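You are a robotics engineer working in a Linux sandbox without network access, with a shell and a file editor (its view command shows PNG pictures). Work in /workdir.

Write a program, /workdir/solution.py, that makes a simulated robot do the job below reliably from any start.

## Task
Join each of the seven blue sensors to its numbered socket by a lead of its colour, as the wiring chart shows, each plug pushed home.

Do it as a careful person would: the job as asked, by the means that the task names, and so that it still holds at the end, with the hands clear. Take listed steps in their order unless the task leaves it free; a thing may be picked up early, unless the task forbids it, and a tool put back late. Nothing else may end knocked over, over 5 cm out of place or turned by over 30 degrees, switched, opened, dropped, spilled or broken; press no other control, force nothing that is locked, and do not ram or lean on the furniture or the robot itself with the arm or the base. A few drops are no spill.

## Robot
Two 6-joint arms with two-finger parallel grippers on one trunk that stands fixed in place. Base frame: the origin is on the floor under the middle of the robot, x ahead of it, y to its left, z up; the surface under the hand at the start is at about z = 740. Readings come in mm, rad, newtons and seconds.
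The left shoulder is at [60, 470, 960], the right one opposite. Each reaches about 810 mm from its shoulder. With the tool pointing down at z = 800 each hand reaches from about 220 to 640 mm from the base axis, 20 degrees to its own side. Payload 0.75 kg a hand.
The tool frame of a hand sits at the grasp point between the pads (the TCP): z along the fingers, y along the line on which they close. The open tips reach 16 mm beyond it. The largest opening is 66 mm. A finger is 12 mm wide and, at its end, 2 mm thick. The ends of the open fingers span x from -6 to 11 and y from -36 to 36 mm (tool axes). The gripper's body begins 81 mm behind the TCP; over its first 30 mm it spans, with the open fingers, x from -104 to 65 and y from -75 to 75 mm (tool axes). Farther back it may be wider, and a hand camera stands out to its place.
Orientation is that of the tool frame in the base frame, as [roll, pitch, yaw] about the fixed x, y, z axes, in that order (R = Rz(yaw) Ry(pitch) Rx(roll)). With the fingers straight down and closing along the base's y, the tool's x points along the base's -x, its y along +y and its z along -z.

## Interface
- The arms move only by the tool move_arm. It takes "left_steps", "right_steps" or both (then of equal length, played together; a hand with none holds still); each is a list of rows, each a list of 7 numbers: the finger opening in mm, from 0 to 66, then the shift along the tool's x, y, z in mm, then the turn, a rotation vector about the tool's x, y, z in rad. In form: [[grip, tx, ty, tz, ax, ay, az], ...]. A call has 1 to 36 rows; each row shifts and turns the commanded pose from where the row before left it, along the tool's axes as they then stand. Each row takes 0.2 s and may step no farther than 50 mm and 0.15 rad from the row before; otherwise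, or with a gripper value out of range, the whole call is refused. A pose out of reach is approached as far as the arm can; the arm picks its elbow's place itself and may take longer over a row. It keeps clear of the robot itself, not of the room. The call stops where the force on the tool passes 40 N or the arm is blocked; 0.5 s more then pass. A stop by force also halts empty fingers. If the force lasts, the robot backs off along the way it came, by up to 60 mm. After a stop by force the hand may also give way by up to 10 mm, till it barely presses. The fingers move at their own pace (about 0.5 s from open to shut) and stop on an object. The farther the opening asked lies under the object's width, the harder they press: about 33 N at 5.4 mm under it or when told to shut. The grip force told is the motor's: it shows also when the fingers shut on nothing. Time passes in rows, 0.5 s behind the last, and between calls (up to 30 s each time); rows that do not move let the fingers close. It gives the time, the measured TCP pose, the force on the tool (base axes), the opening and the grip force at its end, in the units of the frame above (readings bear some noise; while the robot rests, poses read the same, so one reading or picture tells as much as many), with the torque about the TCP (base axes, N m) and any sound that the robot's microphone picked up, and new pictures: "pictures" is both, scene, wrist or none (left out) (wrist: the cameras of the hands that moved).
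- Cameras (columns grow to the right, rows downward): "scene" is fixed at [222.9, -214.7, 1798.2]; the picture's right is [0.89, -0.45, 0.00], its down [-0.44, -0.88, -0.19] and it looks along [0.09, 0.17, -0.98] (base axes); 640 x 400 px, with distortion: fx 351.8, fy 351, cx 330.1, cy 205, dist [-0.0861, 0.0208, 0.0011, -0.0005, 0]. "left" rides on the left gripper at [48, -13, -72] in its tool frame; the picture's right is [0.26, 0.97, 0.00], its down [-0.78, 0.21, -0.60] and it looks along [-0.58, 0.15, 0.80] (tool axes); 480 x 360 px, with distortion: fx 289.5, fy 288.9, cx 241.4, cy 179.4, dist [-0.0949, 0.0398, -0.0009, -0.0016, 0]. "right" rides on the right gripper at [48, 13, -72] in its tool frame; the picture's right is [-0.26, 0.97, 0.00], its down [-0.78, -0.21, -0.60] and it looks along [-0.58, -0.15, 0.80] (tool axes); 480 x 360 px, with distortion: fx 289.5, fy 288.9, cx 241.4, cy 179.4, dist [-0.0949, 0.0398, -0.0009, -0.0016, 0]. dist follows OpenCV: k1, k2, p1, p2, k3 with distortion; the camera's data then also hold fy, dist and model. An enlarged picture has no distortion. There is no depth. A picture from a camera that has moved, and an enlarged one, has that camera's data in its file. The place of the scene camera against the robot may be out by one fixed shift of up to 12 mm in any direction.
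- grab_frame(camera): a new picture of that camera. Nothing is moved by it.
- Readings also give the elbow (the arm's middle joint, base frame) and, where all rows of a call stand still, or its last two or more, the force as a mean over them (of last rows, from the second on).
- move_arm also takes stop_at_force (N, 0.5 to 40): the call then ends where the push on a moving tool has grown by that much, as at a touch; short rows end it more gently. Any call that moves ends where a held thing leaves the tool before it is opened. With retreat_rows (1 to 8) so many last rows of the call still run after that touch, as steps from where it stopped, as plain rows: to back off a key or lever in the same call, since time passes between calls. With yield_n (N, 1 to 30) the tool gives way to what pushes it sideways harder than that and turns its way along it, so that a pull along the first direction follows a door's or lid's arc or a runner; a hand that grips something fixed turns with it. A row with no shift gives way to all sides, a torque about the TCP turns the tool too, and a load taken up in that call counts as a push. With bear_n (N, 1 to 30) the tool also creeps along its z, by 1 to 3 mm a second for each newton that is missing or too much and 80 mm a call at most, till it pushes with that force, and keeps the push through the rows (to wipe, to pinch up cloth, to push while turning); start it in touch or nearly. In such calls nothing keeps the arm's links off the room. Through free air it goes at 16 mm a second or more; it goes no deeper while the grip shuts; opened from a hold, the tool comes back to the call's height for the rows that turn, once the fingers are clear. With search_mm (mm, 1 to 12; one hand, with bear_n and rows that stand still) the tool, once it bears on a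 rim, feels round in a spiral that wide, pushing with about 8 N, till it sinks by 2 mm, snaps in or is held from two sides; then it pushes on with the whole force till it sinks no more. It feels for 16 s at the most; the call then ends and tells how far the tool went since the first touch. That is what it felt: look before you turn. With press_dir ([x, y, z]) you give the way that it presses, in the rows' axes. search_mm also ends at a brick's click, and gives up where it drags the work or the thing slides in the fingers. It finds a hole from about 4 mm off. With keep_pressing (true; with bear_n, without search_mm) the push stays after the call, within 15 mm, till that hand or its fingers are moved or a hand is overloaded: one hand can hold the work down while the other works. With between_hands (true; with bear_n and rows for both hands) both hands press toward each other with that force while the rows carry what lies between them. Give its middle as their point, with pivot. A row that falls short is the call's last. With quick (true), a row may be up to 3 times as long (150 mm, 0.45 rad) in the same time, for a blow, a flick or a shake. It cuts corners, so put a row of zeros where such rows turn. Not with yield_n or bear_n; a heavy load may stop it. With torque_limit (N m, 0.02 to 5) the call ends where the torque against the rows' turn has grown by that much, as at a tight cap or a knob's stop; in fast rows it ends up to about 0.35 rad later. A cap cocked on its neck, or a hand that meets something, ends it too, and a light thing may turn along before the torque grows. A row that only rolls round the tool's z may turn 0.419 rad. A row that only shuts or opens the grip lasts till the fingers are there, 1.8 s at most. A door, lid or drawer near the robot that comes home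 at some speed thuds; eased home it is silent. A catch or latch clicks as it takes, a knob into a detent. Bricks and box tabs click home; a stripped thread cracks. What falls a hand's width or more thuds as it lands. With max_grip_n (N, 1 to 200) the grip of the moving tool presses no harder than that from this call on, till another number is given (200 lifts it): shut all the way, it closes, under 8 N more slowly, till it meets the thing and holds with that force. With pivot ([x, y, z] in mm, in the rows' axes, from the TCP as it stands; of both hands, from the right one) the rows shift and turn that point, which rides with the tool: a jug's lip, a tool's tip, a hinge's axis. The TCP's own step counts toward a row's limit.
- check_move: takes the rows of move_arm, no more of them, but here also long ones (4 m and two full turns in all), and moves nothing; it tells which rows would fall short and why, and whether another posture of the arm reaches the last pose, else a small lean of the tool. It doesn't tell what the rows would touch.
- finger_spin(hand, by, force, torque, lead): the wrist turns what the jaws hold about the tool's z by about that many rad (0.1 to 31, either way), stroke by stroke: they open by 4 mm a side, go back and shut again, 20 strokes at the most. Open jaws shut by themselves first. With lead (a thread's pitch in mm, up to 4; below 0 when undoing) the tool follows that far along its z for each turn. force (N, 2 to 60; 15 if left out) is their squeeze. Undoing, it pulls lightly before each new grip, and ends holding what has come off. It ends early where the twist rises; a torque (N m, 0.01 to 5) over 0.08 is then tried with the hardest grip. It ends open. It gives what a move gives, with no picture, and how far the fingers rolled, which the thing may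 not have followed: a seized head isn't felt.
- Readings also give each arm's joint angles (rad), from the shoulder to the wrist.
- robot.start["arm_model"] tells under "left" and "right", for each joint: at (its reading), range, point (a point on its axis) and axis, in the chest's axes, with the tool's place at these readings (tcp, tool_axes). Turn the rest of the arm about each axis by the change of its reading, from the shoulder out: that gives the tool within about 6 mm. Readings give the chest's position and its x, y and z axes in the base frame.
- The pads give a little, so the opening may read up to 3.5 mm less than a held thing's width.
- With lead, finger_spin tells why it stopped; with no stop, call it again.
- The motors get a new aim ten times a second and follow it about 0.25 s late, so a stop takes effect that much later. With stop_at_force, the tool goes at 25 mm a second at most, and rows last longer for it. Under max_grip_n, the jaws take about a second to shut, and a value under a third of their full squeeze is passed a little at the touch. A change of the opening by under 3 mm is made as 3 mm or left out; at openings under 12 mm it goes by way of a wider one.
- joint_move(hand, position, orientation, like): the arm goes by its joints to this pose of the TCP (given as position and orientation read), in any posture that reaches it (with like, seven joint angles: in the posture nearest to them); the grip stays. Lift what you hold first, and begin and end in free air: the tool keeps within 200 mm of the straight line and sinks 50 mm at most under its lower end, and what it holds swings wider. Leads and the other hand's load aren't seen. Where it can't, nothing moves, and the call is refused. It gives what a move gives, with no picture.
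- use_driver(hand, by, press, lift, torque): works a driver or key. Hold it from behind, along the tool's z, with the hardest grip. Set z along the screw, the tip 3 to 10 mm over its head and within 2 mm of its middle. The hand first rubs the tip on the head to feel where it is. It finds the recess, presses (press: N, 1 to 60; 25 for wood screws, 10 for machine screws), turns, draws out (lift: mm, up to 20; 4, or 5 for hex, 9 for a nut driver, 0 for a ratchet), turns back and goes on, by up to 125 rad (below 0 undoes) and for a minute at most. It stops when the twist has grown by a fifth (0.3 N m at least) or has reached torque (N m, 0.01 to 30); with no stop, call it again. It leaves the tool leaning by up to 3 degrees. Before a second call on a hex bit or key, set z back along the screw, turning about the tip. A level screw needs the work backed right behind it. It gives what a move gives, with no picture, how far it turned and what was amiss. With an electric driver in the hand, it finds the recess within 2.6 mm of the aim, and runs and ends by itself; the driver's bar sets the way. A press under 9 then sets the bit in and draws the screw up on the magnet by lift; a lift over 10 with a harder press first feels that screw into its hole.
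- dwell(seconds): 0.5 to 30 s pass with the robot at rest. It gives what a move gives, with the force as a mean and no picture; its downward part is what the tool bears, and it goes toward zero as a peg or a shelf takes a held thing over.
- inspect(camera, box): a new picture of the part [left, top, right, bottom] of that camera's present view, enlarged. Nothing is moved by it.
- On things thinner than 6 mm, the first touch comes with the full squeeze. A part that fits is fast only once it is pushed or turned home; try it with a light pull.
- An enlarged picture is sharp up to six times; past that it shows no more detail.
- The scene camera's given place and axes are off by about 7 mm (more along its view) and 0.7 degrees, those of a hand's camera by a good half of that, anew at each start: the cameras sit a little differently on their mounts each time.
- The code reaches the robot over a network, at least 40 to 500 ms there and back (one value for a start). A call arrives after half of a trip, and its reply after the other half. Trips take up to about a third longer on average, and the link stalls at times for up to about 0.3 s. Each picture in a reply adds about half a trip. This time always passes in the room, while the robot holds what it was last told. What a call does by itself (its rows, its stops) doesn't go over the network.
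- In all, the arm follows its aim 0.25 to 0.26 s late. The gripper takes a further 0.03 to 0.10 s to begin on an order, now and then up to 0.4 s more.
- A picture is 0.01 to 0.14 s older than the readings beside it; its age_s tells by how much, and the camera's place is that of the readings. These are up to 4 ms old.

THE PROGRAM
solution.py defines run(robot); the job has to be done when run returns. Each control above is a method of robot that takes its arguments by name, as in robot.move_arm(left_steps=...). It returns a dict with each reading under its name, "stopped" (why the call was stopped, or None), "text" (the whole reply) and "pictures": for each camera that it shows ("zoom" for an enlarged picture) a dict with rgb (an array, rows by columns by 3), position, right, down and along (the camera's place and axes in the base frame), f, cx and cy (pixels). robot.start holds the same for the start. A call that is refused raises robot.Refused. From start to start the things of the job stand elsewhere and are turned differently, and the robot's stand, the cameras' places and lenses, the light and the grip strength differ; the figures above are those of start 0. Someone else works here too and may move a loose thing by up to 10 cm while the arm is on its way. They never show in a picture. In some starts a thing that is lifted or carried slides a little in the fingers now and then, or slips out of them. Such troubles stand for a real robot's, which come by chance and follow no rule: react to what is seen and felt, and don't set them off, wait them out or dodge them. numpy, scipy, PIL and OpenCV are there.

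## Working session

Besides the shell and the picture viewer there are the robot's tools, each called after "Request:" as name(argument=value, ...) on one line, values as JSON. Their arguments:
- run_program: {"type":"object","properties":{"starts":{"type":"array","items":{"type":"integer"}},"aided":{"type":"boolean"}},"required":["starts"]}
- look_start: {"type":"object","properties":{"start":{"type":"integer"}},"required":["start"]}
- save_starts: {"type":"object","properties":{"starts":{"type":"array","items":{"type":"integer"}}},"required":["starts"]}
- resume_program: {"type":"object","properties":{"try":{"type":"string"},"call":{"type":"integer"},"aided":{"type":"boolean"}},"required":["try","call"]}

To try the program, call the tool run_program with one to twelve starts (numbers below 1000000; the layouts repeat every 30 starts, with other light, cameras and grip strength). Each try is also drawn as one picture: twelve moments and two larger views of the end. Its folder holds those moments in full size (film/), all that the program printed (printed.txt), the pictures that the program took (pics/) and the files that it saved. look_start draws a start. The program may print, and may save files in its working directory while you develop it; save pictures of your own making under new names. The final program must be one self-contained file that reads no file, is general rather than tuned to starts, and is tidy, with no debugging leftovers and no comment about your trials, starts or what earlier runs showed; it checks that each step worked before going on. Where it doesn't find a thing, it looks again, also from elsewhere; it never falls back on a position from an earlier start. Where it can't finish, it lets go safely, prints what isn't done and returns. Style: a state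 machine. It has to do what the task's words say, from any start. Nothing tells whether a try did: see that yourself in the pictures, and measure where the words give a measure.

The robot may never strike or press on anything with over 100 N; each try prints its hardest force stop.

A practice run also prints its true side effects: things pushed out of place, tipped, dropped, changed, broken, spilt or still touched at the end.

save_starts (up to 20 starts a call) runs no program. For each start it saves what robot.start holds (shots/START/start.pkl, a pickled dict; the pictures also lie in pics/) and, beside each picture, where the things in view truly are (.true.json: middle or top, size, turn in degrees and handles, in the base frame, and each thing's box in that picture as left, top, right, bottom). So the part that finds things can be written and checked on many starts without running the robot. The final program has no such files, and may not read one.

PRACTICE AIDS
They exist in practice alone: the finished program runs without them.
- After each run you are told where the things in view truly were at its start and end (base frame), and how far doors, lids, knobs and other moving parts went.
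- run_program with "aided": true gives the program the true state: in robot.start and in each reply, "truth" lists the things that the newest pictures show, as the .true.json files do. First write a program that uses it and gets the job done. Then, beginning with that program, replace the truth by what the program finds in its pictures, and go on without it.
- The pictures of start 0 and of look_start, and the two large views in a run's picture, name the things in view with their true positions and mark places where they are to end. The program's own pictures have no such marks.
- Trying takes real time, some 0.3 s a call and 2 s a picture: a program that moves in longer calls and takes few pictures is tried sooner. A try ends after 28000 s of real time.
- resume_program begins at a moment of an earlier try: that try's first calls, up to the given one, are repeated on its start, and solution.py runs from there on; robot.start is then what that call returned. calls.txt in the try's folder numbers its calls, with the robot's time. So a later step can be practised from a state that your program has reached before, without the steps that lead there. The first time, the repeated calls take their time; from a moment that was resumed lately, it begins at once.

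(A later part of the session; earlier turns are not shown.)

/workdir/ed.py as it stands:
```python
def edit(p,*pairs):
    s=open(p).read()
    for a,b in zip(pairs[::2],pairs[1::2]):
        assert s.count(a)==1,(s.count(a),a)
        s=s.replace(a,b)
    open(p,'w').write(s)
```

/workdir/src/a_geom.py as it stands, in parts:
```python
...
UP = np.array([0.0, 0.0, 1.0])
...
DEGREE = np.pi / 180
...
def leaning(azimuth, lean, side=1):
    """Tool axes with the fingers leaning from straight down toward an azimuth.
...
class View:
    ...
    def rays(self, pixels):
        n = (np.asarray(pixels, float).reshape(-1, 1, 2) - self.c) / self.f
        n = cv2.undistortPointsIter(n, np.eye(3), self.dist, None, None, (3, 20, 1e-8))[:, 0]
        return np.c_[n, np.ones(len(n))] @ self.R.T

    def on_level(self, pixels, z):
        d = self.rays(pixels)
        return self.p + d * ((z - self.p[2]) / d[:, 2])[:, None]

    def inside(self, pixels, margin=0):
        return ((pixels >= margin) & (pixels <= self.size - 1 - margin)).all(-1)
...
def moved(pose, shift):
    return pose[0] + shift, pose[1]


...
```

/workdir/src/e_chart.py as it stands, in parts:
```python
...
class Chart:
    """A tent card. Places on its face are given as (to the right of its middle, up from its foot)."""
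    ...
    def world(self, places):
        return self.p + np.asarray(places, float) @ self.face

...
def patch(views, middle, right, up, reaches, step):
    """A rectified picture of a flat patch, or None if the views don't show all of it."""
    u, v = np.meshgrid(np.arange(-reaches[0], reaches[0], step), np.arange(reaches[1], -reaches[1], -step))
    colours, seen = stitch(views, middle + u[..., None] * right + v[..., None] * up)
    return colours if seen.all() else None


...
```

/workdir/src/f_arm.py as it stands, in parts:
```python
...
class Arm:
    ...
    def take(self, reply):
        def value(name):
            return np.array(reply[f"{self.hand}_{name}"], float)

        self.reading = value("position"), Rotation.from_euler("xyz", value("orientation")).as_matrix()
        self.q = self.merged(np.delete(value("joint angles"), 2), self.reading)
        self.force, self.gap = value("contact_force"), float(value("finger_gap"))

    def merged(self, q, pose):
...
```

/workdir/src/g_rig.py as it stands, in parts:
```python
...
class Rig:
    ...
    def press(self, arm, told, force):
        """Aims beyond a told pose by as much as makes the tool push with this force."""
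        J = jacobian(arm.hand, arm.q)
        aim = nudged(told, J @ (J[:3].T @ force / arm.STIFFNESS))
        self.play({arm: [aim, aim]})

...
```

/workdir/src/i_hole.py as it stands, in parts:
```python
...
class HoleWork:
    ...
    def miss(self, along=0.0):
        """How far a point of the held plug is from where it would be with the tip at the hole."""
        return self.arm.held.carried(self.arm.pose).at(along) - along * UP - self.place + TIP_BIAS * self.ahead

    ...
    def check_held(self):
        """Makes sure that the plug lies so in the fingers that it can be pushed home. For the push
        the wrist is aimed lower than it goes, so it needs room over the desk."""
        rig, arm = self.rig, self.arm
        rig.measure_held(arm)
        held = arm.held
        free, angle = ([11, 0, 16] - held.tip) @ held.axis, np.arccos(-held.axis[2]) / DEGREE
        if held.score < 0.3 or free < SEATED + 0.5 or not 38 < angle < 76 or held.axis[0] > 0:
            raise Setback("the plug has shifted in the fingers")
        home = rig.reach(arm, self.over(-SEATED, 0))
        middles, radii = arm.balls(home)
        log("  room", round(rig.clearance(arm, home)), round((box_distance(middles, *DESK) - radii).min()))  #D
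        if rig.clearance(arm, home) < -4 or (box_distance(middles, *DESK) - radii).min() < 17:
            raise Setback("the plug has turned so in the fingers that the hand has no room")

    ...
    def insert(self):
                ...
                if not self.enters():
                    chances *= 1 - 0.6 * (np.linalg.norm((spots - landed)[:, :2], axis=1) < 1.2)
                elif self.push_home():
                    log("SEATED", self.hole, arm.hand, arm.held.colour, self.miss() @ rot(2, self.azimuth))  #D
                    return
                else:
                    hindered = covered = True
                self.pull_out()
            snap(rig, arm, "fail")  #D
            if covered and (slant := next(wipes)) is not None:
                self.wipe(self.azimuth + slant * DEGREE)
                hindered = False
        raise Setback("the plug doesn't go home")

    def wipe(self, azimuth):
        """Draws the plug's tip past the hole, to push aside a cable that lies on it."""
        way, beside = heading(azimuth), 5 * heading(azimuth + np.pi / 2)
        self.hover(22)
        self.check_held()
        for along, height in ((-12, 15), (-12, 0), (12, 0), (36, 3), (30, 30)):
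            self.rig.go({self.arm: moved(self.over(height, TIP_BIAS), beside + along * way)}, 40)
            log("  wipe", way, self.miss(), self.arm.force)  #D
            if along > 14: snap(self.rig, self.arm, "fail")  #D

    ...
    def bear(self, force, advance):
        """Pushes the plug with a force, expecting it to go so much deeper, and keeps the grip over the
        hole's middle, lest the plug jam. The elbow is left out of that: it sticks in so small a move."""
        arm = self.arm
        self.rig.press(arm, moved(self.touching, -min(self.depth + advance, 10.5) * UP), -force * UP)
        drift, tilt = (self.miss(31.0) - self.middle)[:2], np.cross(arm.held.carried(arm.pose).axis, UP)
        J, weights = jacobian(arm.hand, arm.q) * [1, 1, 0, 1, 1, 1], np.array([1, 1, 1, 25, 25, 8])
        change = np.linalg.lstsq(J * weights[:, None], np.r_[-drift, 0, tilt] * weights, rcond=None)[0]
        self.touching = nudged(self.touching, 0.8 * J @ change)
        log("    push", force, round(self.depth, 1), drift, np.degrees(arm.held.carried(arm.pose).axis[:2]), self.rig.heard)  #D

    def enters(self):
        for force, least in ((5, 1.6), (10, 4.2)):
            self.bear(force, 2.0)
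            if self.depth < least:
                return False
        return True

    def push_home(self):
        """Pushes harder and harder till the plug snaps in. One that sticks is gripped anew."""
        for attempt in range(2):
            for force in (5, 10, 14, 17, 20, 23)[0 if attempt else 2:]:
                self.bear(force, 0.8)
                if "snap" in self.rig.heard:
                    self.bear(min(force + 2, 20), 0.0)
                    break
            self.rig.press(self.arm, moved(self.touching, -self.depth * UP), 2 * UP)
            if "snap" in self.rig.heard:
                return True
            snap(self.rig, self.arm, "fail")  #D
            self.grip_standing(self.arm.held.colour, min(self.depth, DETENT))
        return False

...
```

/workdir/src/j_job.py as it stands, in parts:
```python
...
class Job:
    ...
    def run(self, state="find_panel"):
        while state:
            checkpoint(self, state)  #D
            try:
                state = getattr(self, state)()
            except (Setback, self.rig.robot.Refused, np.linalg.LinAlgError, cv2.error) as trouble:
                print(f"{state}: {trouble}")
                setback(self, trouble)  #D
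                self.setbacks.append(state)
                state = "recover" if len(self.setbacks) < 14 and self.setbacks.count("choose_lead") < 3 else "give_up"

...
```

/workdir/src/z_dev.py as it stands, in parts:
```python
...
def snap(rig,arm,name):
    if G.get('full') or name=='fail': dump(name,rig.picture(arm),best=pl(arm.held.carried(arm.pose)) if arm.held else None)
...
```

```bash
cd /workdir; python3 - <<'E'
from ed import edit
edit('src/i_hole.py',
'''                if "snap" in self.rig.heard:
                    self.bear(min(force + 2, 20), 0.0)
                    break
            self.rig.press(self.arm, moved(self.touching, -self.depth * UP), 2 * UP)
            if "snap" in self.rig.heard:
                return True
''','''                if "snap" in self.rig.heard:
                    break
            else:
                self.ease()
            if "snap" in self.rig.heard:
                self.bear(min(force + 2, 20), 0.0)
                self.ease()
                return True
''',
'''    def enters(self):
''','''    def ease(self):
        self.rig.press(self.arm, moved(self.touching, -self.depth * UP), 2 * UP)

    def enters(self):
''')
E
sed -n 60,250p src/b_panel.py; cat src/c_plug.py
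```

```text
        r = view.project(points, nudged(pose, x)) - pixels
        return r.ravel() if normals is None else (r * normals).sum(1)

    for round_ in range(8):
        r = residual(d)
        J = np.stack([(residual(d + s) - r) / s.sum() for s in steps], 1)
        scale = max(2.5 * noise, np.median(abs(r)) * (3 if round_ < 5 else 0))
        w = 1 / (1 + (r / scale) ** 2) ** 2 / noise ** 2
        H = prior + J.T @ (J * w[:, None])
        d -= np.linalg.solve(H, prior @ d + J.T @ (w * r))
    return d, np.linalg.inv(H), residual(d)


# The white labels by the holes: row, two opposite corners about the hole, and the way they face.
LABELS = ((0, (-27.95, -10.0, 0.0), (-12.95, 10.0, 0.0), UP),
          (1, (-30.5, -17.15, 0.0), (-15.5, 17.15, 0.0), UP),
          (1, (-34.35, -16.1, -21.0), (-34.35, 16.1, -5.9), np.array([-1.0, 0.0, 0.0])))
RIM_RADIUS = 4.8


def panel_marks():
    """Points on the labels' edges and the holes' rims, each with its outward direction, the way its
    face looks, and whether it is on a rim."""
    marks = []
    for row, low, high, facing in LABELS:
        middle, half = np.add(low, high) / 2, np.subtract(high, low) / 2
        u, v = np.diag(half)[half > 0]
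        for hole in HOLES[7 * row:7 * row + 7]:
            for out, along in ((u, v), (-u, v), (v, u), (-v, u)):
                marks += [(hole + middle + out + t * along, unit(out), facing, 0) for t in (-0.7, -0.25, 0.25, 0.7)]
    for hole in HOLES:
        marks += [(hole + RIM_RADIUS * heading(a), heading(a), UP, 1) for a in np.arange(12) * np.pi / 6]
    return [np.array(column) for column in zip(*marks)]


class PanelFit:
    """Finds the correction of a camera's pose that lays the panel's labels and rims on a picture."""

    MARKS = panel_marks()

    def __init__(self, view, panel, spread):
        self.view, self.spread, self.pitch = view, spread, np.r_[PITCH * panel.R[:, 1], 0, 0, 0]
        points, outward, facing, rim = self.MARKS
        points, outward, facing = panel.world(points), outward @ panel.R.T, facing @ panel.R.T
        sight = unit(view.p - points)
        shown = (((sight * facing).sum(1) > 0.12) & (sight @ view.R[:, 2] < -0.6)
                 & view.inside(view.project(points), -0.12 * view.f[0]))
        self.points, self.outward, self.rim = points[shown], outward[shown], rim[shown] > 0
        self.tangents = np.cross(facing, outward)[shown]
        red = view.rgb[..., 0].astype(np.float32)
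        self.image = np.sqrt(cv2.GaussianBlur(red, (0, 0), 0.6) + 4)

    def pixels(self, d, points):
        return self.view.project(points, nudged((self.view.p, self.view.R), d))

    def guesses(self, count=4):
        """Corrections, well apart, at which the labels lie on bright patches."""
        edge, step = ~self.rim, min(self.view.f[0] / 100, 4.5)
        root = np.linalg.cholesky(self.spread)
        points = self.points[edge][::2]
        here = self.pixels(np.zeros(6), points)
        flow = np.stack([self.pixels(1e-3 * d, points) - here for d in root.T], -1) / 1e-3
        weights = np.where(self.view.inside(here, -20), 1.0, 0.05)
        _, gains, ways = np.linalg.svd((flow * weights[:, None, None]).reshape(-1, 6), full_matrices=False)
        steps = step / gains[:3] * np.linalg.norm(weights)
        tries = lattice(np.zeros(6), ways[:3], [3.5] * 3, np.maximum(steps, 0.1))
        tries = tries[np.linalg.norm(tries, axis=1) < 3.8]
        soft = cv2.GaussianBlur(self.image, (0, 0), 0.5 * step)
        apart = self.pixels(np.zeros(6), points + 3.5 * self.outward[edge][::2]) - here
        scores = []
        for some in np.array_split(tries, 1 + len(tries) // 2000):
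            at = here + (some @ flow.reshape(-1, 6).T).reshape(len(some), -1, 2)
            contrast = np.clip(sample(soft, at - apart) - sample(soft, at + apart), -3, 3)
            scores.append((contrast * self.view.inside(at)).sum(1) - (some ** 2).sum(1))
        scores, found = np.concatenate(scores), []
        while len(found) < count and np.isfinite(scores.max()):
            best = tries[scores.argmax()]
            found.append(root @ best)
            scores[np.linalg.norm((tries - best) @ ways[:3].T / steps, axis=1) < 4] = -np.inf
        return found

    def edges(self, d, reach):
        """The marks that are found within a reach (px) of their places: points, pixels and normals."""
        pixels = self.pixels(d, self.points)
        across = self.pixels(d, self.points + self.outward) - pixels
        normals = unit(self.pixels(d, self.points + self.tangents) - pixels)[:, ::-1] * [1, -1]
        per_mm = (across * normals).sum(1)
        normals, per_mm = normals * np.sign(per_mm)[:, None], abs(per_mm)
        offsets = np.arange(-reach, reach + 0.1, 0.5)

        def look(shift):
            return sample(self.image, pixels[:, None] + (offsets + np.c_[shift])[..., None] * normals[:, None])

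        wide = np.maximum(per_mm, 1.3)
        ridge = look(0.0) - (look(-wide) + look(wide)) / 2
        edge = look(-0.8) - look(0.8) - np.maximum(look(2 * wide) - look(0.8), 0)
        found, height = edge_offsets(np.where(self.rim[:, None], 2.5 * ridge, edge), offsets)
        found -= 0.33 * ~self.rim  # white spills over its edge
        good = (height > 0.8) & self.view.inside(pixels, 4)
        return self.points[good], (pixels + found[:, None] * normals)[good], normals[good]

    def refine(self, d):
        """The correction, its covariance and how many marks bear it out."""
        for reach in (7, 5, 3, 2, 2):
            points, pixels, normals = self.edges(d, reach)
            if len(points) < 20:
                return d, self.spread, 0
            d, left_over, r = fit_pose(self.view, self.spread, points, pixels, normals, 0.2 + 0.1 * reach, d)
        return d, left_over, int((abs(r) < 0.5).sum())

    def best(self):
        if (~self.rim).sum() < 20:
            return np.zeros(6), self.spread, 0

        def strain(d):
            return d @ np.linalg.solve(self.spread, d)

        def merit(fit):
            return fit[2] - strain(fit[0])

        best = max(map(self.refine, self.guesses()), key=merit)
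        neighbours = [d for d in (best[0] - self.pitch, best[0] + self.pitch) if strain(d) < 40]
        return max([best, *map(self.refine, neighbours)], key=merit)


def fit_panel(view, panel):
    """Refines a panel's place on a scene picture. Returns it with the camera's corrected pose and
    the number of marks that bear them out."""
    lever = view.p - panel.p
    ways = np.array([[-1, 0, 0, 0, 0, 0], [0, -1, 0, 0, 0, 0], [lever[1], -lever[0], 0, 0, 0, -1]], float)
    cameras = np.diag(np.r_[6, 6, 10, 0.01, 0.01, 0.01] ** 2)
    d = PanelFit(view, panel, cameras + ways.T @ np.diag(np.square([5, 5, 0.04])) @ ways).best()[0]
    own = np.diag(np.square([100, 100, 0.04]))
    change = own @ ways @ np.linalg.solve(cameras + ways.T @ own @ ways, d)
    panel = Panel(panel.p[:2] + change[:2], panel.yaw + change[2])
    d, _, count = PanelFit(view, panel, cameras).refine(d - change @ ways)
    return panel, nudged((view.p, view.R), d), count


class Calibration:
    """Kalman filter for what the readings don't tell. The world is tied to the panel; the state
    is the base's place in it, and for each arm six joint offsets and its camera's mounting."""

    ARM = np.r_[np.radians([0.5, 0.5, 0.7, 2.2, 2.2, 2.8]), [3.5] * 3, np.radians([0.35] * 3)]
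    BASE = np.r_[12.0, 12.0, 2.5, np.radians([0.15, 0.15, 0.8])]
    PLAY = np.r_[[0.6] * 3, np.radians([0.2] * 3)]

    def __init__(self):
        self.x = np.zeros(30)
        self.P = np.diag(np.r_[self.BASE, self.ARM, self.ARM] ** 2)

    def part(self, hand, x=None):
        x = self.x if x is None else x
        return x[:6], x[6 + 12 * HANDS.index(hand):][:12]

    def tool(self, hand, q, x=None):
        """True tool pose at these joint readings."""
        base, arm = self.part(hand, x)
        p, R = forward(hand, q + arm[:6])
        B = turn(base[3:])
        return B @ (p - BENCH_MIDDLE) + BENCH_MIDDLE + base[:3], B @ R

    def joints(self, hand, p, R, bend=1):
        """Joint readings at which the tool has this true pose, or None."""
        base, arm = self.part(hand)
        B = turn(base[3:])
        q = inverse(hand, B.T @ (p - base[:3] - BENCH_MIDDLE) + BENCH_MIDDLE, B.T @ R, bend)
        return None if q is None else q - arm[:6]

    def camera(self, hand, q, mount, x=None):
        arm = self.part(hand, x)[1]
        p, R = self.tool(hand, q, x)
        at, axes = nudged(mount, arm[6:])
        return p + R @ at, R @ axes

    def spread(self, hand, q, mount):
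        pose = self.camera(hand, q, mount)
        J = np.stack([pose_change(pose, self.camera(hand, q, mount, self.x + s)) / 1e-4
                      for s in 1e-4 * np.eye(30)], 1)
        return J, J @ self.P @ J.T + np.diag(self.PLAY ** 2)

    def learn(self, J, spread, d, left_over):
        gain = self.P @ J.T @ np.linalg.inv(spread)
        self.x = self.x + gain @ d
        self.P = self.P - gain @ (spread - left_over) @ gain.T
        self.P = (self.P + self.P.T) / 2


BENCH_MIDDLE = np.array([450.0, 0.0, TABLE])


# ---------------------------------------------------------------- plugs

COLOURS = ("yellow", "orange", "black")
# A plug's outline: (distance from its tip, radius) of tip, nut, body, shoulder and sleeve.
TIP_END, NUT_END, BODY_END, PLUG_END = 10.5, 21.6, 40.4, 51.5
OUTLINE = (((1.5, 3.8), (8.5, 3.8)), ((TIP_END, 7.3), (NUT_END, 7.3)),
           ((23.5, 6.92), (BODY_END, 6.92)), ((BODY_END, 6.92), (44.3, 3.97)),
           ((44.3, 3.97), (PLUG_END, 3.1)))
PLUG_LEVEL = TABLE + 7.2


def ramp(x, low, high):
    return np.clip((x - low) / (high - low), 0, 1).astype(np.float32)


def colour_maps(rgb, light):
    """How much each pixel looks like each lead colour; light is the bench's colour."""
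    r, g, b = np.moveaxis(rgb.astype(np.float32) / np.float32(light), -1, 0)
    warm = ramp((r - b) / (r + 0.12), 0.3, 0.55)
    hue = ramp((g - b) / np.maximum(r - b, 0.02), 0.38, 0.56)
    dark = ramp(np.maximum(np.maximum(r, g), b * 0.9), 0.62, 0.42) * (1 - warm)
    return {"yellow": warm * hue, "orange": warm * (1 - hue), "black": dark}


class Plug:
    """A plug's tip and the unit vector from there to its cable."""

    def __init__(self, colour, tip, axis, score=0.0):
        self.colour, self.tip, self.axis, self.score = colour, np.array(tip, float), unit(axis), score

    def at(self, s):
        return self.tip + np.multiply.outer(s, self.axis)

    def seen_from(self, pose):
        return Plug(self.colour, (self.tip - pose[0]) @ pose[1], self.axis @ pose[1], self.score)

    def carried(self, pose):
        return Plug(self.colour, pose[0] + pose[1] @ self.tip, pose[1] @ self.axis, self.score)


def probes(radius, places, offsets):
    """Points on the side of a plug that faces the eye: along its axis, sideways, to the front."""
    return np.array([[s, t, np.sqrt(max(radius ** 2 - t * t, 0))] for s in places for t in offsets])


def flanks(places, inner, outer):
    return probes(0, places, (-inner, inner)), probes(0, places, (-outer, outer))


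TIP_PROBES = probes(3.8, (2, 4, 6), (-2, 0, 2))
NUT_PROBES = probes(7.3, (13, 16, 19), (-4.5, -1.5, 1.5, 4.5))
BODY_PROBES = np.vstack([probes(6.9, (25, 29, 33, 38), (-4.5, 0, 4.5)), probes(3.6, (45, 49), (0,))])
# Pairs of probes on either side of an edge: round the tip, round the nut and round the body.
EDGE_PROBES = (flanks((2, 5), 2.2, 5.8), (probes(3.8, (2,), (-1.5, 1.5)), probes(0, (-4,), (-1.5, 1.5))),
               (probes(7.3, (19.5,), (-3, 0, 3)), probes(6.9, (24,), (-3, 0, 3))),
               flanks((14, 18), 5.5, 9.5), flanks((27, 37), 5.0, 9.0), flanks((47, 50), 1.6, 6.0))


class PlugFinder:
    """Scores poses of a plug against a picture."""

    def __init__(self, view, light, per_mm, shade=None):
        self.view = view
        rgb = cv2.GaussianBlur(view.rgb, (0, 0), max(0.6, 0.6 * per_mm))
        self.maps = colour_maps(rgb, light if shade is None else shade[..., None] * light)
        self.tones = np.sqrt(rgb.astype(np.float32) / np.float32(light) + 0.03)

    def scores(self, colour, tips, axes, held=False):
        """At most 1. Fingers hide the flanks of a held plug."""
        side = unit(np.cross(axes, self.view.p - tips))
        frames = np.stack([axes, side, np.cross(side, axes)], 1)

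        def look(image, points):
            return sample(image, self.view.project(tips[:, None] + points @ frames))

        edges = [ramp(np.linalg.norm(look(self.tones, a) - look(self.tones, b), axis=2), 0.05, 0.35).mean(1)
                 for a, b in EDGE_PROBES[:4 if held else 6]]
        tip = look(self.maps["black"], TIP_PROBES).mean(1)
        nut = 1 - (0.6 if colour == "black" else 1) * look(self.maps[colour], NUT_PROBES).mean(1)
        body = look(self.maps[colour], BODY_PROBES).mean(1)
        return np.sqrt((0.1 + 0.9 * tip) * nut) * body * np.mean(edges, axis=0)

    def best(self, colour, middles, axes, count=1, held=False):
        """The best plugs, well apart, with their bodies' middles at any of these points and along any
        of these axes."""
        pixels = self.view.project(middles)
        middles = middles[(sample(self.maps[colour], pixels) > 0.3) & self.view.inside(pixels)]
        if not len(middles):
            return []
        scores = np.stack([self.scores(colour, middles - 31.0 * axis, np.tile(axis, (len(middles), 1)), held)
                           for axis in axes], 1)
        top, plugs = scores.max(1), []
        while len(plugs) < count and top.max() > 0.1:
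            k = top.argmax()
            axis = axes[scores[k].argmax()]
            plugs.append(Plug(colour, middles[k] - 31.0 * axis, axis, float(top[k])))
            top[np.linalg.norm(np.cross(middles - middles[k], unit(middles[k] - self.view.p)), axis=1) < 9] = 0
        return plugs


def lattice(middle, directions, reaches, steps):
    """A grid of points about a middle, out to these reaches along these directions."""
    ranges = [np.linspace(-r, r, 2 * int(np.ceil(r / s)) + 1) for r, s in zip(reaches, steps)]
    return middle + np.stack(np.meshgrid(*ranges), -1).reshape(-1, len(ranges)) @ np.array(directions)


def plug_edges(plug, eye):
    """Points on the edges that the plug shows to the eye, with outward directions and parts."""
    a, w = plug.axis, eye - plug.tip
    level = w @ a
    distance = np.linalg.norm(w - level * a)
    front = (w - level * a) / distance
    side = np.cross(a, front)
    points, outward, parts = [], [], []
    for part, ((s0, r0), (s1, r1)) in enumerate(OUTLINE):
        t = np.linspace(0, 1, (7, 7, 11, 4, 6)[part] + 2)[1:-1]
        s, r, slope = s0 + t * (s1 - s0), r0 + t * (r1 - r0), (r1 - r0) / (s1 - s0)
        cos = np.clip((r + slope * (level - s)) / distance, -0.95, 0.95)
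        for sign in (-1, 1):
            radial = cos[:, None] * front + sign * np.sqrt(1 - cos ** 2)[:, None] * side
            points.append(plug.at(s) + r[:, None] * radial)
            outward.append(unit(radial - slope * a))
            parts += [part] * len(t)
    rings = ((0.0, 3.0, 0.7, np.sign(level), 5), (TIP_END, 7.3, 0.45, 1, 7), (NUT_END, 7.3, 0.9, 1, 11))
    for part, (s, r, span, near, count) in enumerate(rings, 5):
        t = np.linspace(-span, span, count)
        points.append(plug.at(s) + r * (near * np.cos(t)[:, None] * front + np.sin(t)[:, None] * side))
        outward.append(np.tile(-a, (count, 1)))
        parts += [part] * count
    return np.vstack(points), np.vstack(outward), np.array(parts)


def edge_offsets(strength, offsets):
    """Sub-sample place and height of each row's strongest peak."""
    k = 1 + strength[:, 1:-1].argmax(1)
    rows = np.arange(len(k))
    a, b, c = strength[rows, k - 1], strength[rows, k], strength[rows, k + 1]
    shift = np.clip(0.5 * (a - c) / np.minimum(a - 2 * b + c, -1e-6), -0.5, 0.5)
    return offsets[k] + shift * (offsets[1] - offsets[0]), np.where((b >= a) & (b >= c), b, 0)


def fit_plug(view, start, prior, spread, swing):
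    """Refines a plug's pose on the picture's edges. The prior pose holds it with these spreads
    (mm, a number or a matrix; rad). The score becomes the share of edge points that fit."""
    image = np.sqrt(cv2.GaussianBlur(view.rgb.astype(np.float32), (0, 0), 0.7) + 4)
    sideways = unit(np.cross(prior.axis, view.p - prior.tip))
    tilts = np.stack([sideways, np.cross(prior.axis, sideways)])
    middle = prior.at(25.0)

    def plug_of(x):
        axis = unit(prior.axis + x[3:] @ tilts)
        return Plug(prior.colour, middle + x[:3] - 25.0 * axis, axis)

    x = np.r_[start.at(25.0) - middle, tilts @ start.axis / (start.axis @ prior.axis)]
    info = np.zeros((5, 5))
    info[:3, :3] = np.linalg.inv(spread if np.ndim(spread) else np.eye(3) * spread ** 2)
    info[3:, 3:] = np.eye(2) / swing ** 2
    per_mm = view.f[0] / np.linalg.norm(middle - view.p)
    steps = np.diag([0.01] * 3 + [3e-4] * 2)
    for reach in (2.5, 2.0, 1.2, 0.8, 0.6):
        points, outward, parts = plug_edges(plug_of(x), view.p)
        pixels = view.project(points)
        normals = unit(view.project(points + 0.05 * outward) - pixels)
        span = max(reach * per_mm, 2.0)
        offsets = np.arange(-span, span + 0.1, 0.5)
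        line = pixels[:, None] + offsets[:, None] * normals[:, None]
        step = sample(image, line + 0.7 * normals[:, None]) - sample(image, line - 0.7 * normals[:, None])
        strength = np.linalg.norm(step, axis=2)
        dark_inside = np.isin(parts, (0, 5)) | (np.isin(parts, (2, 3, 4, 7)) & (prior.colour == "black"))
        strength[dark_inside] = np.maximum(step[dark_inside].sum(2), 0) / 3 ** 0.5
        strength[parts == 6] = np.maximum(-step[parts == 6].sum(2), 0) / 3 ** 0.5
        if prior.colour != "black":
            coloured = np.isin(parts, (2, 3, 4, 7))
            strength[coloured] = np.maximum(step[coloured] @ np.float32([-0.8, 0, 0.8]), 0)
        found, height = edge_offsets(strength * (1 - 0.3 * (offsets / span) ** 2), offsets)
        targets = pixels + found[:, None] * normals
        trust = ramp(height, 0.35, 1.2) * view.inside(pixels, 3) * np.where(parts == 1, 0.3, 1)

        def residual(y):
            return ((view.project(plug_edges(plug_of(y), view.p)[0]) - targets) * normals).sum(1) / per_mm

        for _ in range(3):
            r = residual(x)
            J = np.stack([(residual(x + s) - r) / s.sum() for s in steps], 1)
            w = trust / (1 + (r / (0.35 * reach)) ** 2) ** 2 / 0.15 ** 2
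            x = x - np.linalg.solve(info + J.T @ (J * w[:, None]), info @ x + J.T @ (w * r))
    plug = plug_of(x)
    r = residual(x)
    plug.score = float(((abs(r) < max(0.3, 0.8 / per_mm)) & (trust > 0.1))[parts != 1].mean())
    return plug
```

```bash
cd /workdir; cat src/d_survey.py src/e_chart.py src/h_pick.py
```

```text
# ---------------------------------------------------------------- the leads on the bench

CABLE_LENGTH = 370.0


def stitch(views, points):
    """The colours that a set of pictures shows at these points, and where they show any."""
    margin, colours = np.zeros(points.shape[:-1]), np.zeros(points.shape, np.uint8)
    for view in views:
        pixels = view.project(points)
        inward = np.minimum(pixels, view.size - 1 - pixels).min(-1)
        better = inward > margin
        if better.any():
            colours[better], margin[better] = sample(view.rgb, pixels[better]), inward[better]
    return colours, margin > 0


def course(*plugs):
    """Points 1 mm apart along these plugs and the cables traced from them."""
    ways = [np.vstack([plug.at(np.arange(0.0, PLUG_END, 5))[:, :2], plug.cable]) for plug in plugs]
    return np.vstack([ndimage.zoom(way, (5, 1), order=1) for way in ways])


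class Survey:
    """A plan of the bench at 1 px/mm (columns along x, rows along y) from pictures taken at one
    place, and the plugs that lie on it. It serves as a view itself."""

    def __init__(self, views, low, high):
        self.p, self.low = views[0].p, np.array(low, float)
        x, y = np.meshgrid(np.arange(low[0], high[0]), np.arange(low[1], high[1]))
        points = np.dstack([x, y, np.full(x.shape, PLUG_LEVEL)])
        self.rgb, self.seen = stitch(views, points)
        self.size = np.array(x.shape[::-1])
        if self.seen.mean() < 0.01:
            raise Setback("the bench isn't in view")
        light = np.median(self.rgb[self.seen], axis=0)
        self.rgb[~self.seen] = light
        shade = ndimage.percentile_filter(cv2.cvtColor(self.rgb, cv2.COLOR_RGB2GRAY)[::4, ::4], 75, 21)
        shade = cv2.resize(shade.astype(np.float32) + 1, self.size.tolist())
        self.finder = PlugFinder(self, light, 1.0, shade / np.median(shade[self.seen]))
        maps, disc = self.finder.maps, cv2.getStructuringElement(cv2.MORPH_ELLIPSE, (5, 5))
        maps["black"] = cv2.morphologyEx(maps["black"], cv2.MORPH_CLOSE, disc)  # fills in highlights
        self.plugs = self.find_plugs(points)

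    inside = View.inside

    def project(self, points):
        d = np.asarray(points) - self.p
        return self.p[:2] - self.low + d[..., :2] * (PLUG_LEVEL - self.p[2]) / d[..., 2:]

    def share(self, colour, points):
        return sample(self.finder.maps[colour], points[..., :2] - self.low)

    def find_plugs(self, points):
        found, axes = [], [heading(a) for a in np.arange(36) * np.pi / 18]
        for colour in COLOURS:
            solid = cv2.blur(self.finder.maps[colour], (9, 9))[::3, ::3] > 0.7
            for rough in self.finder.best(colour, points[::3, ::3][solid], axes, 30):
                near = lattice(rough.at(31.0), np.eye(3)[:2], (4, 4), (1, 1))
                found += self.finder.best(colour, near, [rot(2, a) @ rough.axis for a in np.linspace(-0.2, 0.2, 7)])
        plugs = []
        for plug in sorted(found, key=lambda p: -p.score):
            taken = (np.linalg.norm(p.at(np.arange(5.0, 50, 5)) - plug.at(25.0), axis=1).min() < 10 for p in plugs)
            if plug.score < 0.33 or any(taken):
                continue
            plug.cable = self.trace(plug)
            across = unit(np.gradient(plug.cable, axis=0))[:, ::-1] * [7, -7]
            beside = np.minimum(*(self.share(plug.colour, plug.cable + s * across) for s in (-1, 1)))
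            if (self.share(plug.colour, plug.cable) - beside)[:30].mean() > 1.15 - plug.score:
                plugs.append(plug)
        return plugs

    def leads(self, plugs):
        """These plugs, grouped by the cables that join them."""
        def apart(a, b):
            return np.linalg.norm(a.cable[-14:] - b.at(PLUG_END)[:2], axis=1).min()

        pairs = sorted(((min(apart(a, b), apart(b, a)), a, b) for a, b in itertools.combinations(plugs, 2)
                        if a.colour == b.colour), key=lambda pair: pair[0])
        leads, single = [], list(plugs)
        for gap, a, b in pairs:
            if gap < 25 and a in single and b in single:
                leads.append((a, b))
                single = [plug for plug in single if plug not in (a, b)]
        return leads + [(plug,) for plug in single if plug.score > 0.55 or not leads]

    def drag(self, lead, other):
        """How hard lifting a lead would drag at another: 0 if they lie apart, else 1 and 2 more for
        each place where the other lies across it."""
        def along(way):
            apart = np.linalg.norm(way[:, None] - course(*other), axis=2).min(1)
            covered = (apart < 4) & (self.share(colour, way) > 0.6) & (colour != lead[0].colour)
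            covered[:12] &= colour != "black"
            return int(apart.min() < 8) + 2 * ndimage.label(ndimage.binary_closing(covered, np.ones(5)))[1]

        colour = other[0].colour
        return 0 if other is lead else max(along(course(plug)) for plug in lead)

    def strands(self, plug):
        """Points along all plugs and cables but this plug and the start of its cable."""
        ways = [np.vstack([other.at(np.arange(0.0, PLUG_END, 5))[:, :2], other.cable[:50]])
                for other in self.plugs if other is not plug and other.score > 0.5]
        return np.vstack(ways + [plug.cable[14:]])

    def trace(self, plug):
        """Points 5 mm apart along the cable that leaves a plug (a beam search on its colour)."""
        ridge = self.finder.maps[plug.colour]
        ridge = cv2.GaussianBlur(ridge, (0, 0), 1.0) - 0.5 * cv2.blur(ridge, (11, 11))
        paths = plug.at(PLUG_END)[None, None, :2]
        angles, scores = np.array([np.arctan2(plug.axis[1], plug.axis[0])]), np.zeros(1)
        bends = np.linspace(-0.5, 0.5, 11)
        for _ in range(int(CABLE_LENGTH / 5)):
            new = (angles[:, None] + bends).ravel()
            before = np.repeat(np.arange(len(angles)), len(bends))
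            ends = paths[before, -1] + 5 * np.stack([np.cos(new), np.sin(new)], 1)
            gain = np.minimum(sample(ridge, ends - self.low), 0.5) - 2.0 * np.tile(bends, len(angles)) ** 2
            if paths.shape[1] > 8:
                gain -= 0.5 * (np.linalg.norm(paths[before, :-6] - ends[:, None], axis=2).min(1) < 3)
            order = np.argsort(-(scores[before] + gain))
            cells = np.c_[np.round(ends / 1.5), np.round(new / 0.15)][order]
            keep = order[np.sort(np.unique(cells, axis=0, return_index=True)[1])[:120]]
            paths = np.concatenate([paths[before[keep]], ends[keep, None]], 1)
            angles, scores = new[keep], (scores[before] + gain)[keep]
        return paths[0]


# ---------------------------------------------------------------- the wiring chart

class Chart:
    """A tent card. Places on its face are given as (to the right of its middle, up from its foot)."""

    WIDTH, HEIGHT, LEAN = 420.0, 302.0, np.radians(30)
    ROWS = 220.0 - 33.0 * np.arange(7)
    NAME, SWATCH, NUMBER = (-198, -68), (-48, 6), (125, 172)

    def __init__(self, x, y, yaw):
        self.p, self.R = np.array([x, y, TABLE]), rot(2, yaw)
        self.face = np.array([[0, -1, 0], [np.sin(self.LEAN), 0, np.cos(self.LEAN)]]) @ self.R.T

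    def world(self, places):
        return self.p + np.asarray(places, float) @ self.face

    def distance(self, points):
        x, y, z = np.moveaxis((np.asarray(points) - self.p) @ self.R, -1, 0)
        return np.max([z * np.sin(self.LEAN) - x * np.cos(self.LEAN), abs(y) - self.WIDTH / 2,
                       z - self.HEIGHT * np.cos(self.LEAN), -x], axis=0)


def spot_chart(view, panel):
    """The chart, from the bright outline of its face, or None."""
    t = np.linspace(-0.45, 0.45, 12)[:, None]
    size = np.array([Chart.WIDTH, Chart.HEIGHT])
    ways = np.array([[1, 0], [-1, 0], [0, 1], [0, -1]])
    outline = np.stack([(way / 2 + t * way[::-1] + [0, 0.5]) * size for way in ways])
    image = np.log(cv2.GaussianBlur(view.rgb[..., 0].astype(np.float32), (0, 0), 0.8) + 5)
    best = np.r_[panel.world([230, 0, 0])[:2], panel.yaw]
    for reaches, steps, gap in (((140, 260, 0.6), (8, 8, 0.04), 7.0), ((9, 9, 0.05), (1.5, 1.5, 0.007), 2.0)):
        tried = []
        for yaw in lattice(best[2:], [[1]], reaches[2:], steps[2:])[:, 0]:
            feet = lattice(np.r_[best[:2], 0], np.eye(3)[:2], reaches[:2], steps[:2])
            inner, outer = (view.project(feet[:, None, None] + Chart(0, 0, yaw).world(outline + s * ways[:, None]))
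                            for s in (-gap, gap))
            contrast = np.clip((sample(image, inner) - sample(image, outer)) / 0.2, -1, 1) * view.inside(outer)
            scores = contrast.mean((1, 2))
            tried.append((scores.max(), *feet[scores.argmax(), :2], yaw))
        score, *best = np.array(max(tried))
        best = np.array(best)
    log("chart", best, score)  #D
    return Chart(*best) if score > 0.4 else None


def patch(views, middle, right, up, reaches, step):
    """A rectified picture of a flat patch, or None if the views don't show all of it."""
    u, v = np.meshgrid(np.arange(-reaches[0], reaches[0], step), np.arange(reaches[1], -reaches[1], -step))
    colours, seen = stitch(views, middle + u[..., None] * right + v[..., None] * up)
    return colours if seen.all() else None


def lettering(rgb):
    """The print along the middle of a patch, cut to its bounds and scaled to a common size."""
    if rgb is None:
        return np.zeros(48 * 24)
    grey = cv2.GaussianBlur(rgb[..., 0].astype(np.float32), (0, 0), 0.7)
    ink = ramp(grey, np.percentile(grey, 80), np.percentile(grey, 3) - 1)
    blots, _ = ndimage.label(ndimage.binary_opening(ink > 0.45, np.ones((2, 2))))
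    middle = len(blots) // 2
    kept = set(blots[middle - 3:middle + 4].ravel()) - {0} - set(blots[:, [0, -1]].ravel())
    rows, columns = np.nonzero(np.isin(blots, list(kept)))
    if len(rows) < 20:
        return lettering(None)
    shape = cv2.resize(ink[rows.min():rows.max() + 1, columns.min():columns.max() + 1], (48, 24))
    shape = cv2.GaussianBlur(shape, (0, 0), 1.0)
    return unit((shape - shape.mean()).ravel() + 1e-6)


class Reader:
    """Gathers what pictures show of the chart's rows and of the panel's labels. A cell that is
    hidden in one picture is taken from another."""

    def __init__(self):
        self.names, self.numbers, self.sockets, self.sensors = ([[lettering(None)] for _ in range(7)] for _ in range(4))
        self.colours = [None] * 7

    def add_chart(self, chart, views):
        for k, row in enumerate(Chart.ROWS):
            name, swatch, number = (patch(views, chart.world([np.mean(span), row]), *chart.face, (np.ptp(span) / 2, 14.5), 0.7)
                                    for span in (Chart.NAME, Chart.SWATCH, Chart.NUMBER))
            self.names[k].append(lettering(name))
            self.numbers[k].append(lettering(number))
            if name is not None and swatch is not None:
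                maps = colour_maps(swatch, np.percentile(name, 80, axis=(0, 1)))
                shares = {colour: maps[colour].mean(1) for colour in COLOURS}
                colour = max(COLOURS, key=lambda c: shares[c].sum())
                filled, framed = np.sort(shares[colour])[-9] > 0.6, max(shares["black"][:5].min(), shares["black"][-5:].min()) < 0.2
                log(colour, np.sort(shares[colour])[-9], shares["black"][:5].min(), shares["black"][-5:].min())  #D
                if filled and framed:
                    self.colours[k] = self.colours[k] or colour

    def add_labels(self, panel, views):
        for k, cells in enumerate(self.sockets + self.sensors):
            _, low, high, _ = LABELS[k // 7]
            middle, reaches = panel.world(HOLES[k] + np.add(low, high) / 2), np.subtract(high, low)[1::-1] / 2 - 0.6
            cells.append(lettering(patch(views, middle, -panel.R[:, 1], panel.R[:, 0], reaches, 0.25)))

    @staticmethod
    def matching(printed, labels):
        """For each printed cell the label that says the same, or None if that isn't clear."""
        likeness = np.array([[(np.array(cell) @ np.array(label).T).max() for label in labels] for cell in printed])
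        rows, columns = linear_sum_assignment(likeness, maximize=True)
        pairs = likeness[:, columns]
        margins = pairs[rows, rows][:, None] + pairs[rows, rows] - pairs - pairs.T + np.eye(7)
        log("match", columns, pairs[rows, rows], margins.min())  #D
        return columns.tolist() if margins.min() > 0.12 and np.sort(pairs[rows, rows])[1] > 0.5 else None

    def wiring(self):
        """For each sensor its lead's colour and its socket, or None if the pictures don't tell."""
        sensors, sockets = self.matching(self.names, self.sensors), self.matching(self.numbers, self.sockets)
        return dict(zip(sensors, zip(self.colours, sockets))) if sensors and sockets and all(self.colours) else None


# ---------------------------------------------------------------- taking a lead from the bench

LOOK_HEIGHT = 52.0  # from this far over its grip a hand looks at a lying plug


def awkwardness(q):
    """A cost for postures with the arm stretched, the wrist straight or a joint near its limit."""
    if q is None:
        return np.inf
    room = np.minimum(q - JOINT_LOW, JOINT_HIGH - q)
    return (10 * max(0.9 - q[2], 0) ** 2 + 40 * max(0.55 - q[4], 0) ** 2
            + 100 * (np.maximum(0.15 - room, 0) ** 2).sum())


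class Pick:
    """A way to take a lead from the bench."""

    def __init__(self, arm, grip, plug, play, angle, skew, tilt):
        self.arm, self.grip, self.plug, self.angle, self.skew, self.tilt = arm, grip, plug, angle, skew, tilt
        self.opening = (13.0 if grip is BY_PLUG else 5.0) + play + 16 * abs(skew)
        self.cost, self.entangled = 0.0, False

    def gripped(self):
        """The plug as the closing fingers will turn it."""
        place = np.r_[self.plug.at(self.grip.place)[:2], self.plug.at(31.0)[2]]
        axis = rot(2, self.skew) @ unit(self.plug.axis * [1, 1, 0])
        return Plug(self.plug.colour, place - self.grip.place * axis, axis)

    def pose(self, height=0.0):
        """The tool pose at a height on the way down to the grip."""
        plug = self.gripped()
        down = turn(self.tilt * plug.axis) @ -UP
        return moved(self.grip.pose(plug, down, self.angle, 10.5 if self.grip is BY_PLUG else 9.0), -height * down)

    def finger_room(self, panel):
        """How far the open fingers stay from the panel on their way down."""
        finger = FINGER_BALLS[:, :3] + [0, self.opening / 2, 0]
        middles = np.stack([finger, finger * [1, -1, 1]])
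        poses = [self.pose(height) for height in (0, 20, 40)]
        return min((panel.distance(p + middles @ R.T) - FINGER_BALLS[:, 3]).min() for p, R in poses)

    def clutter(self, survey):
        """A cost for what else would come between the fingers."""
        (p, R), plug, half = self.pose(), self.plug, self.opening / 2
        middle, ways = p + R @ [2.5, 0, 10], np.stack([unit(R[:, 0] * [1, 1, 0]), R[:, 1]])
        swept = lattice(middle, ways, (10, half + 4), (2, 1))
        beside = abs(np.cross(swept - plug.tip, plug.axis)[:, 2]) > (10 if self.grip is BY_PLUG else 6)
        covered = sum(survey.share(c, swept) * (beside | (c != plug.colour)) for c in COLOURS).mean()
        caught = (abs((survey.strands(plug) - middle[:2]) @ ways[:, :2].T) < [11, half + 1]).all(1).any()
        return 40 * covered + (7 if self.grip is BY_PLUG else 12) * caught


def best_pick(rig, survey, plug, arm, grip):
    """The cheapest way for an arm to take a lead with a grip at this plug, or None."""
    best, least = None, np.inf
    angles = (55,) if grip is BY_PLUG else (80, 70, 58, 46)
    outward = unit(plug.tip - shoulder(arm.hand))
    options = itertools.product((17, 8), angles, (0, -15, 15, -30, 30, -42, 42), (0, -14, 14, -24, 24))
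    costs = {way: np.subtract(way, (17, angles[0], 0, 0)) ** 2 @ [0.025, 0.004, 0.002, 0.008] for way in options}
    for (play, *turns), cost in sorted(costs.items(), key=lambda item: item[1]):
        if cost >= least:
            break
        pick = Pick(arm, grip, plug, play, *np.multiply(turns, DEGREE))
        q = arm.joints(pick.pose())
        cost += max(awkwardness(q), awkwardness(arm.joints(pick.pose(LOOK_HEIGHT))))
        cost += 6 * (cost < least and arm.joints(moved(pick.pose(), 12 * outward)) is None)
        if cost < least and (room := min(rig.clearance(arm, q), pick.finger_room(rig.panel) - 2)) > -3:
            pick.cost = cost + 0.1 * max(8 - room, 0) ** 2 + pick.clutter(survey)
            if pick.cost < least:
                best, least = pick, pick.cost
    return best
```

```bash
cd /workdir; ./mk final; awk 'length>120 {print FILENAME": "FNR": "length}' solution.py; python3 -m pyflakes solution.py 2>&1 | head; grep -n "pop" runs/06[1-8]_start*/log.txt | cut -c1-150 | head -20; head -5 solution.py; grep -n "  #D" src/*.py | wc -l
```

```text
2036 solution.py
solution.py: 809: 127
solution.py: 817: 132
solution.py: 1900: 121
python3.13: No module named pyflakes
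runs/061_start230/log.txt:630:NOTE t1124#692 move_arm None ['heard: pop']
runs/061_start230/log.txt:631:    push -20 -5.7 [6.2 5.2] [-0.39 -2.2] heard: snapheard: thudheard: pop
runs/061_start232/log.txt:615:NOTE t999#597 move_arm None ['heard: pop']
runs/061_start232/log.txt:616:    push -26 -11.1 [5.0 5.2] [-0.67 -2.0] heard: snapheard: thudheard: pop
runs/061_start234/log.txt:775:NOTE t1296#765 move_arm None ['heard: pop']
runs/061_start234/log.txt:776:    push -26 -16.0 [6.5 6.7] [-1.24 -2.2] heard: snapheard: thudheard: pop
runs/061_start238/log.txt:512:NOTE t1099#642 move_arm None ['heard: pop']
runs/061_start238/log.txt:513:    push -26 -15.4 [4.9 7.4] [-1.17 -1.9] heard: snapheard: thudheard: pop
runs/061_start239/log.txt:195:NOTE t455#260 move_arm None ['heard: pop']
runs/061_start239/log.txt:196:    push -26 -13.3 [5.8 9.0] [-1.31 -2.6] heard: snapheard: thudheard: pop
runs/061_start240/log.txt:193:NOTE t500#256 move_arm None ['heard: pop']
runs/061_start240/log.txt:194:    push -26 -20.4 [4.9 8.5] [-1.44 -2.3] heard: snapheard: thudheard: pop
runs/064_start245/log.txt:499:NOTE t937#610 move_arm None ['heard: pop']
import contextlib
import functools
import itertools

import cv2
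34
```

```bash
cd /workdir; sed -n '809p;817p;1900p' solution.py; python3 - <<'E'
import ast,re,collections
s=open('solution.py').read(); t=ast.parse(s)
words=collections.Counter(re.findall(r'[A-Za-z_]\w*',s))
for n in ast.walk(t):
    if isinstance(n,(ast.FunctionDef,ast.ClassDef)) and words[n.name]<2: print('unused def',n.name)
    if isinstance(n,ast.Name) and isinstance(n.ctx,ast.Store) and words[n.id]<2: print('unused name',n.id,n.lineno)
    if isinstance(n,ast.Attribute) and isinstance(n.ctx,ast.Store):
        loads=sum(1 for m in ast.walk(t) if isinstance(m,ast.Attribute) and m.attr==n.attr and isinstance(m.ctx,ast.Load))
        if not loads: print('unused attr',n.attr,n.lineno)
    if isinstance(n,ast.FunctionDef):
        st={m.id for m in ast.walk(n) if isinstance(m,ast.Name) and isinstance(m.ctx,ast.Store)}|{a.arg for a in n.args.args}
        ld={m.id for m in ast.walk(n) if isinstance(m,ast.Name) and isinstance(m.ctx,ast.Load)}
        u=st-ld-{'_','self'}
        if u: print('unused local',n.name,u)
import builtins
defined={n.name for n in ast.walk(t) if isinstance(n,(ast.FunctionDef,ast.ClassDef))}|{m.id for m in ast.walk(t) if isinstance(m,ast.Name) and isinstance(m.ctx,ast.Store)}|{a.arg for a in ast.walk(t) if isinstance(a,ast.arg)}|set(dir(builtins))|{a.asname or a.name for n in ast.walk(t) if isinstance(n,(ast.Import,ast.ImportFrom)) for a in n.names}|{'trouble'}
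print('undefined',{m.id for m in ast.walk(t) if isinstance(m,ast.Name)}-defined)
E
```

```text
            name, swatch, number = (patch(views, chart.world([np.mean(span), row]), *chart.face, (np.ptp(span) / 2, 14.5), 0.7)
                filled, framed = np.sort(shares[colour])[-9] > 0.6, max(shares["black"][:5].min(), shares["black"][-5:].min()) < 0.2
        poses = [(np.array(place, float), leaning(self.helper.side * a * DEGREE, 80 * DEGREE, -1)) for a in (90, 80, 70)]
unused def on_level
unused local insert {'rig'}
unused attr force 901
undefined set()
```

```bash
cd /workdir; python3 - <<'E'
from ed import edit
edit('src/a_geom.py',
'''import contextlib
''','''"""Joins seven sensors to their sockets with loose leads, as the wiring chart shows.

The panel and the chart are found and read in the pictures, and the arms are calibrated against the
panel. Then each lead is lifted till it hangs free, taken into both hands, and plugged in at both
ends. Job, at the end of the file, is the state machine. Lengths are in mm, angles in rad.
"""
import contextlib
''',
'''    def on_level(self, pixels, z):
        d = self.rays(pixels)
        return self.p + d * ((z - self.p[2]) / d[:, 2])[:, None]

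''','')
edit('src/e_chart.py',
'''            name, swatch, number = (patch(views, chart.world([np.mean(span), row]), *chart.face, (np.ptp(span) / 2, 14.5), 0.7)
                                    for span in (Chart.NAME, Chart.SWATCH, Chart.NUMBER))
''','''            name, swatch, number = (
                patch(views, chart.world([np.mean(span), row]), *chart.face, (np.ptp(span) / 2, 14.5), 0.7)
                for span in (Chart.NAME, Chart.SWATCH, Chart.NUMBER))
''',
'''                filled, framed = np.sort(shares[colour])[-9] > 0.6, max(shares["black"][:5].min(), shares["black"][-5:].min()) < 0.2
''','''                filled = np.sort(shares[colour])[-9] > 0.6
                framed = max(shares["black"][:5].min(), shares["black"][-5:].min()) < 0.2
''')
edit('src/j_job.py',
'''        poses = [(np.array(place, float), leaning(self.helper.side * a * DEGREE, 80 * DEGREE, -1)) for a in (90, 80, 70)]
''','''        poses = [(np.array(place, float), leaning(self.helper.side * azimuth * DEGREE, 80 * DEGREE, -1))
                 for azimuth in (90, 80, 70)]
''',
'''np.linalg.LinAlgError, cv2.error''','''ValueError, cv2.error''')
edit('src/f_arm.py',
'''        self.force, self.gap = value("contact_force"), float(value("finger_gap"))
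''','''        self.gap = float(value("finger_gap"))
''')
edit('src/i_hole.py',
'''        rig, arm = self.rig, self.arm
        spots = lattice''','''        arm = self.arm
        spots = lattice''',
'''            snap(rig, arm, "fail")  #D
''','''            snap(self.rig, arm, "fail")  #D
''',
''', self.miss(), self.arm.force)''',''', self.miss())''',
'''    def enters(self):
''','''    def enters(self):
        """Whether the tip sinks into the hole under a light push."""
''')
E
grep -n "\.rays(\|\.force" src/*.py; sed -n 55,115p src/i_hole.py
```

```text
        home = rig.reach(arm, self.over(-SEATED, 0))
        middles, radii = arm.balls(home)
        log("  room", round(rig.clearance(arm, home)), round((box_distance(middles, *DESK) - radii).min()))  #D
        if rig.clearance(arm, home) < -4 or (box_distance(middles, *DESK) - radii).min() < 17:
            raise Setback("the plug has turned so in the fingers that the hand has no room")

    def run_up(self, back):
        """As much of a low run-up to the hole as there is room for."""
        while back > 20:
            q = self.arm.joints(self.over(14, back))
            if q is not None and self.rig.clearance(self.arm, q) > 4:
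                break
            back -= 10
        return back

    def insert(self):
        """Pecks lightly at the hole with the held plug till it enters, and then pushes it home. Each
        touch may shift the plug in the fingers, so it is measured anew for each peck. Finished leads
        lean over the sensors: coming in low pushes them aside, and backing off low frees the hand."""
        arm = self.arm
        spots = lattice(np.zeros(3), np.eye(3)[:2], (3.5, 3.5), (0.25, 0.25))
        near = np.linalg.norm(spots[:, None] - spots, axis=2) < 1.2
        chances = 1 / (1 + (spots ** 2).sum(1) / 2) ** 2.5
        hindered = self.hole >= 7
        run_ups = itertools.cycle((130, 70, 100, 35) if hindered else (70, 35, 100))
        wipes = itertools.cycle((180, 135, None, 225, None))
        for attempt in range(12):
            back = self.run_up(next(run_ups)) if hindered else 15
            if attempt:
                self.hover(32, 15)
                self.hover(40, min(back, 70))
            if hindered or not attempt:
                self.hover(130, back)
            arm.held.score = min(0.8 * arm.held.score, 0.5)
            self.check_held()
            if hindered:
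                log("  sweep", back)  #D
                self.hover(14, back)
                self.hover(11, -5, 60)
            target = spots[(near @ chances).argmax()]
            landed = self.peck(target)
            log("  peck", self.hole, target, landed)  #D
            hindered = landed[2] > 1 or np.linalg.norm((landed - target)[:2]) > 2.5 or attempt % 4 == 3
            covered = 2 < landed[2] < 6
            if landed[2] < 2.5 and np.hypot(*landed[:2]) < 3.5:
                if not self.enters():
                    chances *= 1 - 0.6 * (np.linalg.norm((spots - landed)[:, :2], axis=1) < 1.2)
                elif self.push_home():
                    log("SEATED", self.hole, arm.hand, arm.held.colour, self.miss() @ rot(2, self.azimuth))  #D
                    return
                else:
                    hindered = covered = True
                self.pull_out()
            snap(self.rig, arm, "fail")  #D
            if covered and (slant := next(wipes)) is not None:
                self.wipe(self.azimuth + slant * DEGREE)
                hindered = False
        raise Setback("the plug doesn't go home")

    def wipe(self, azimuth):
        """Draws the plug's tip past the hole, to push aside a cable that lies on it."""
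```

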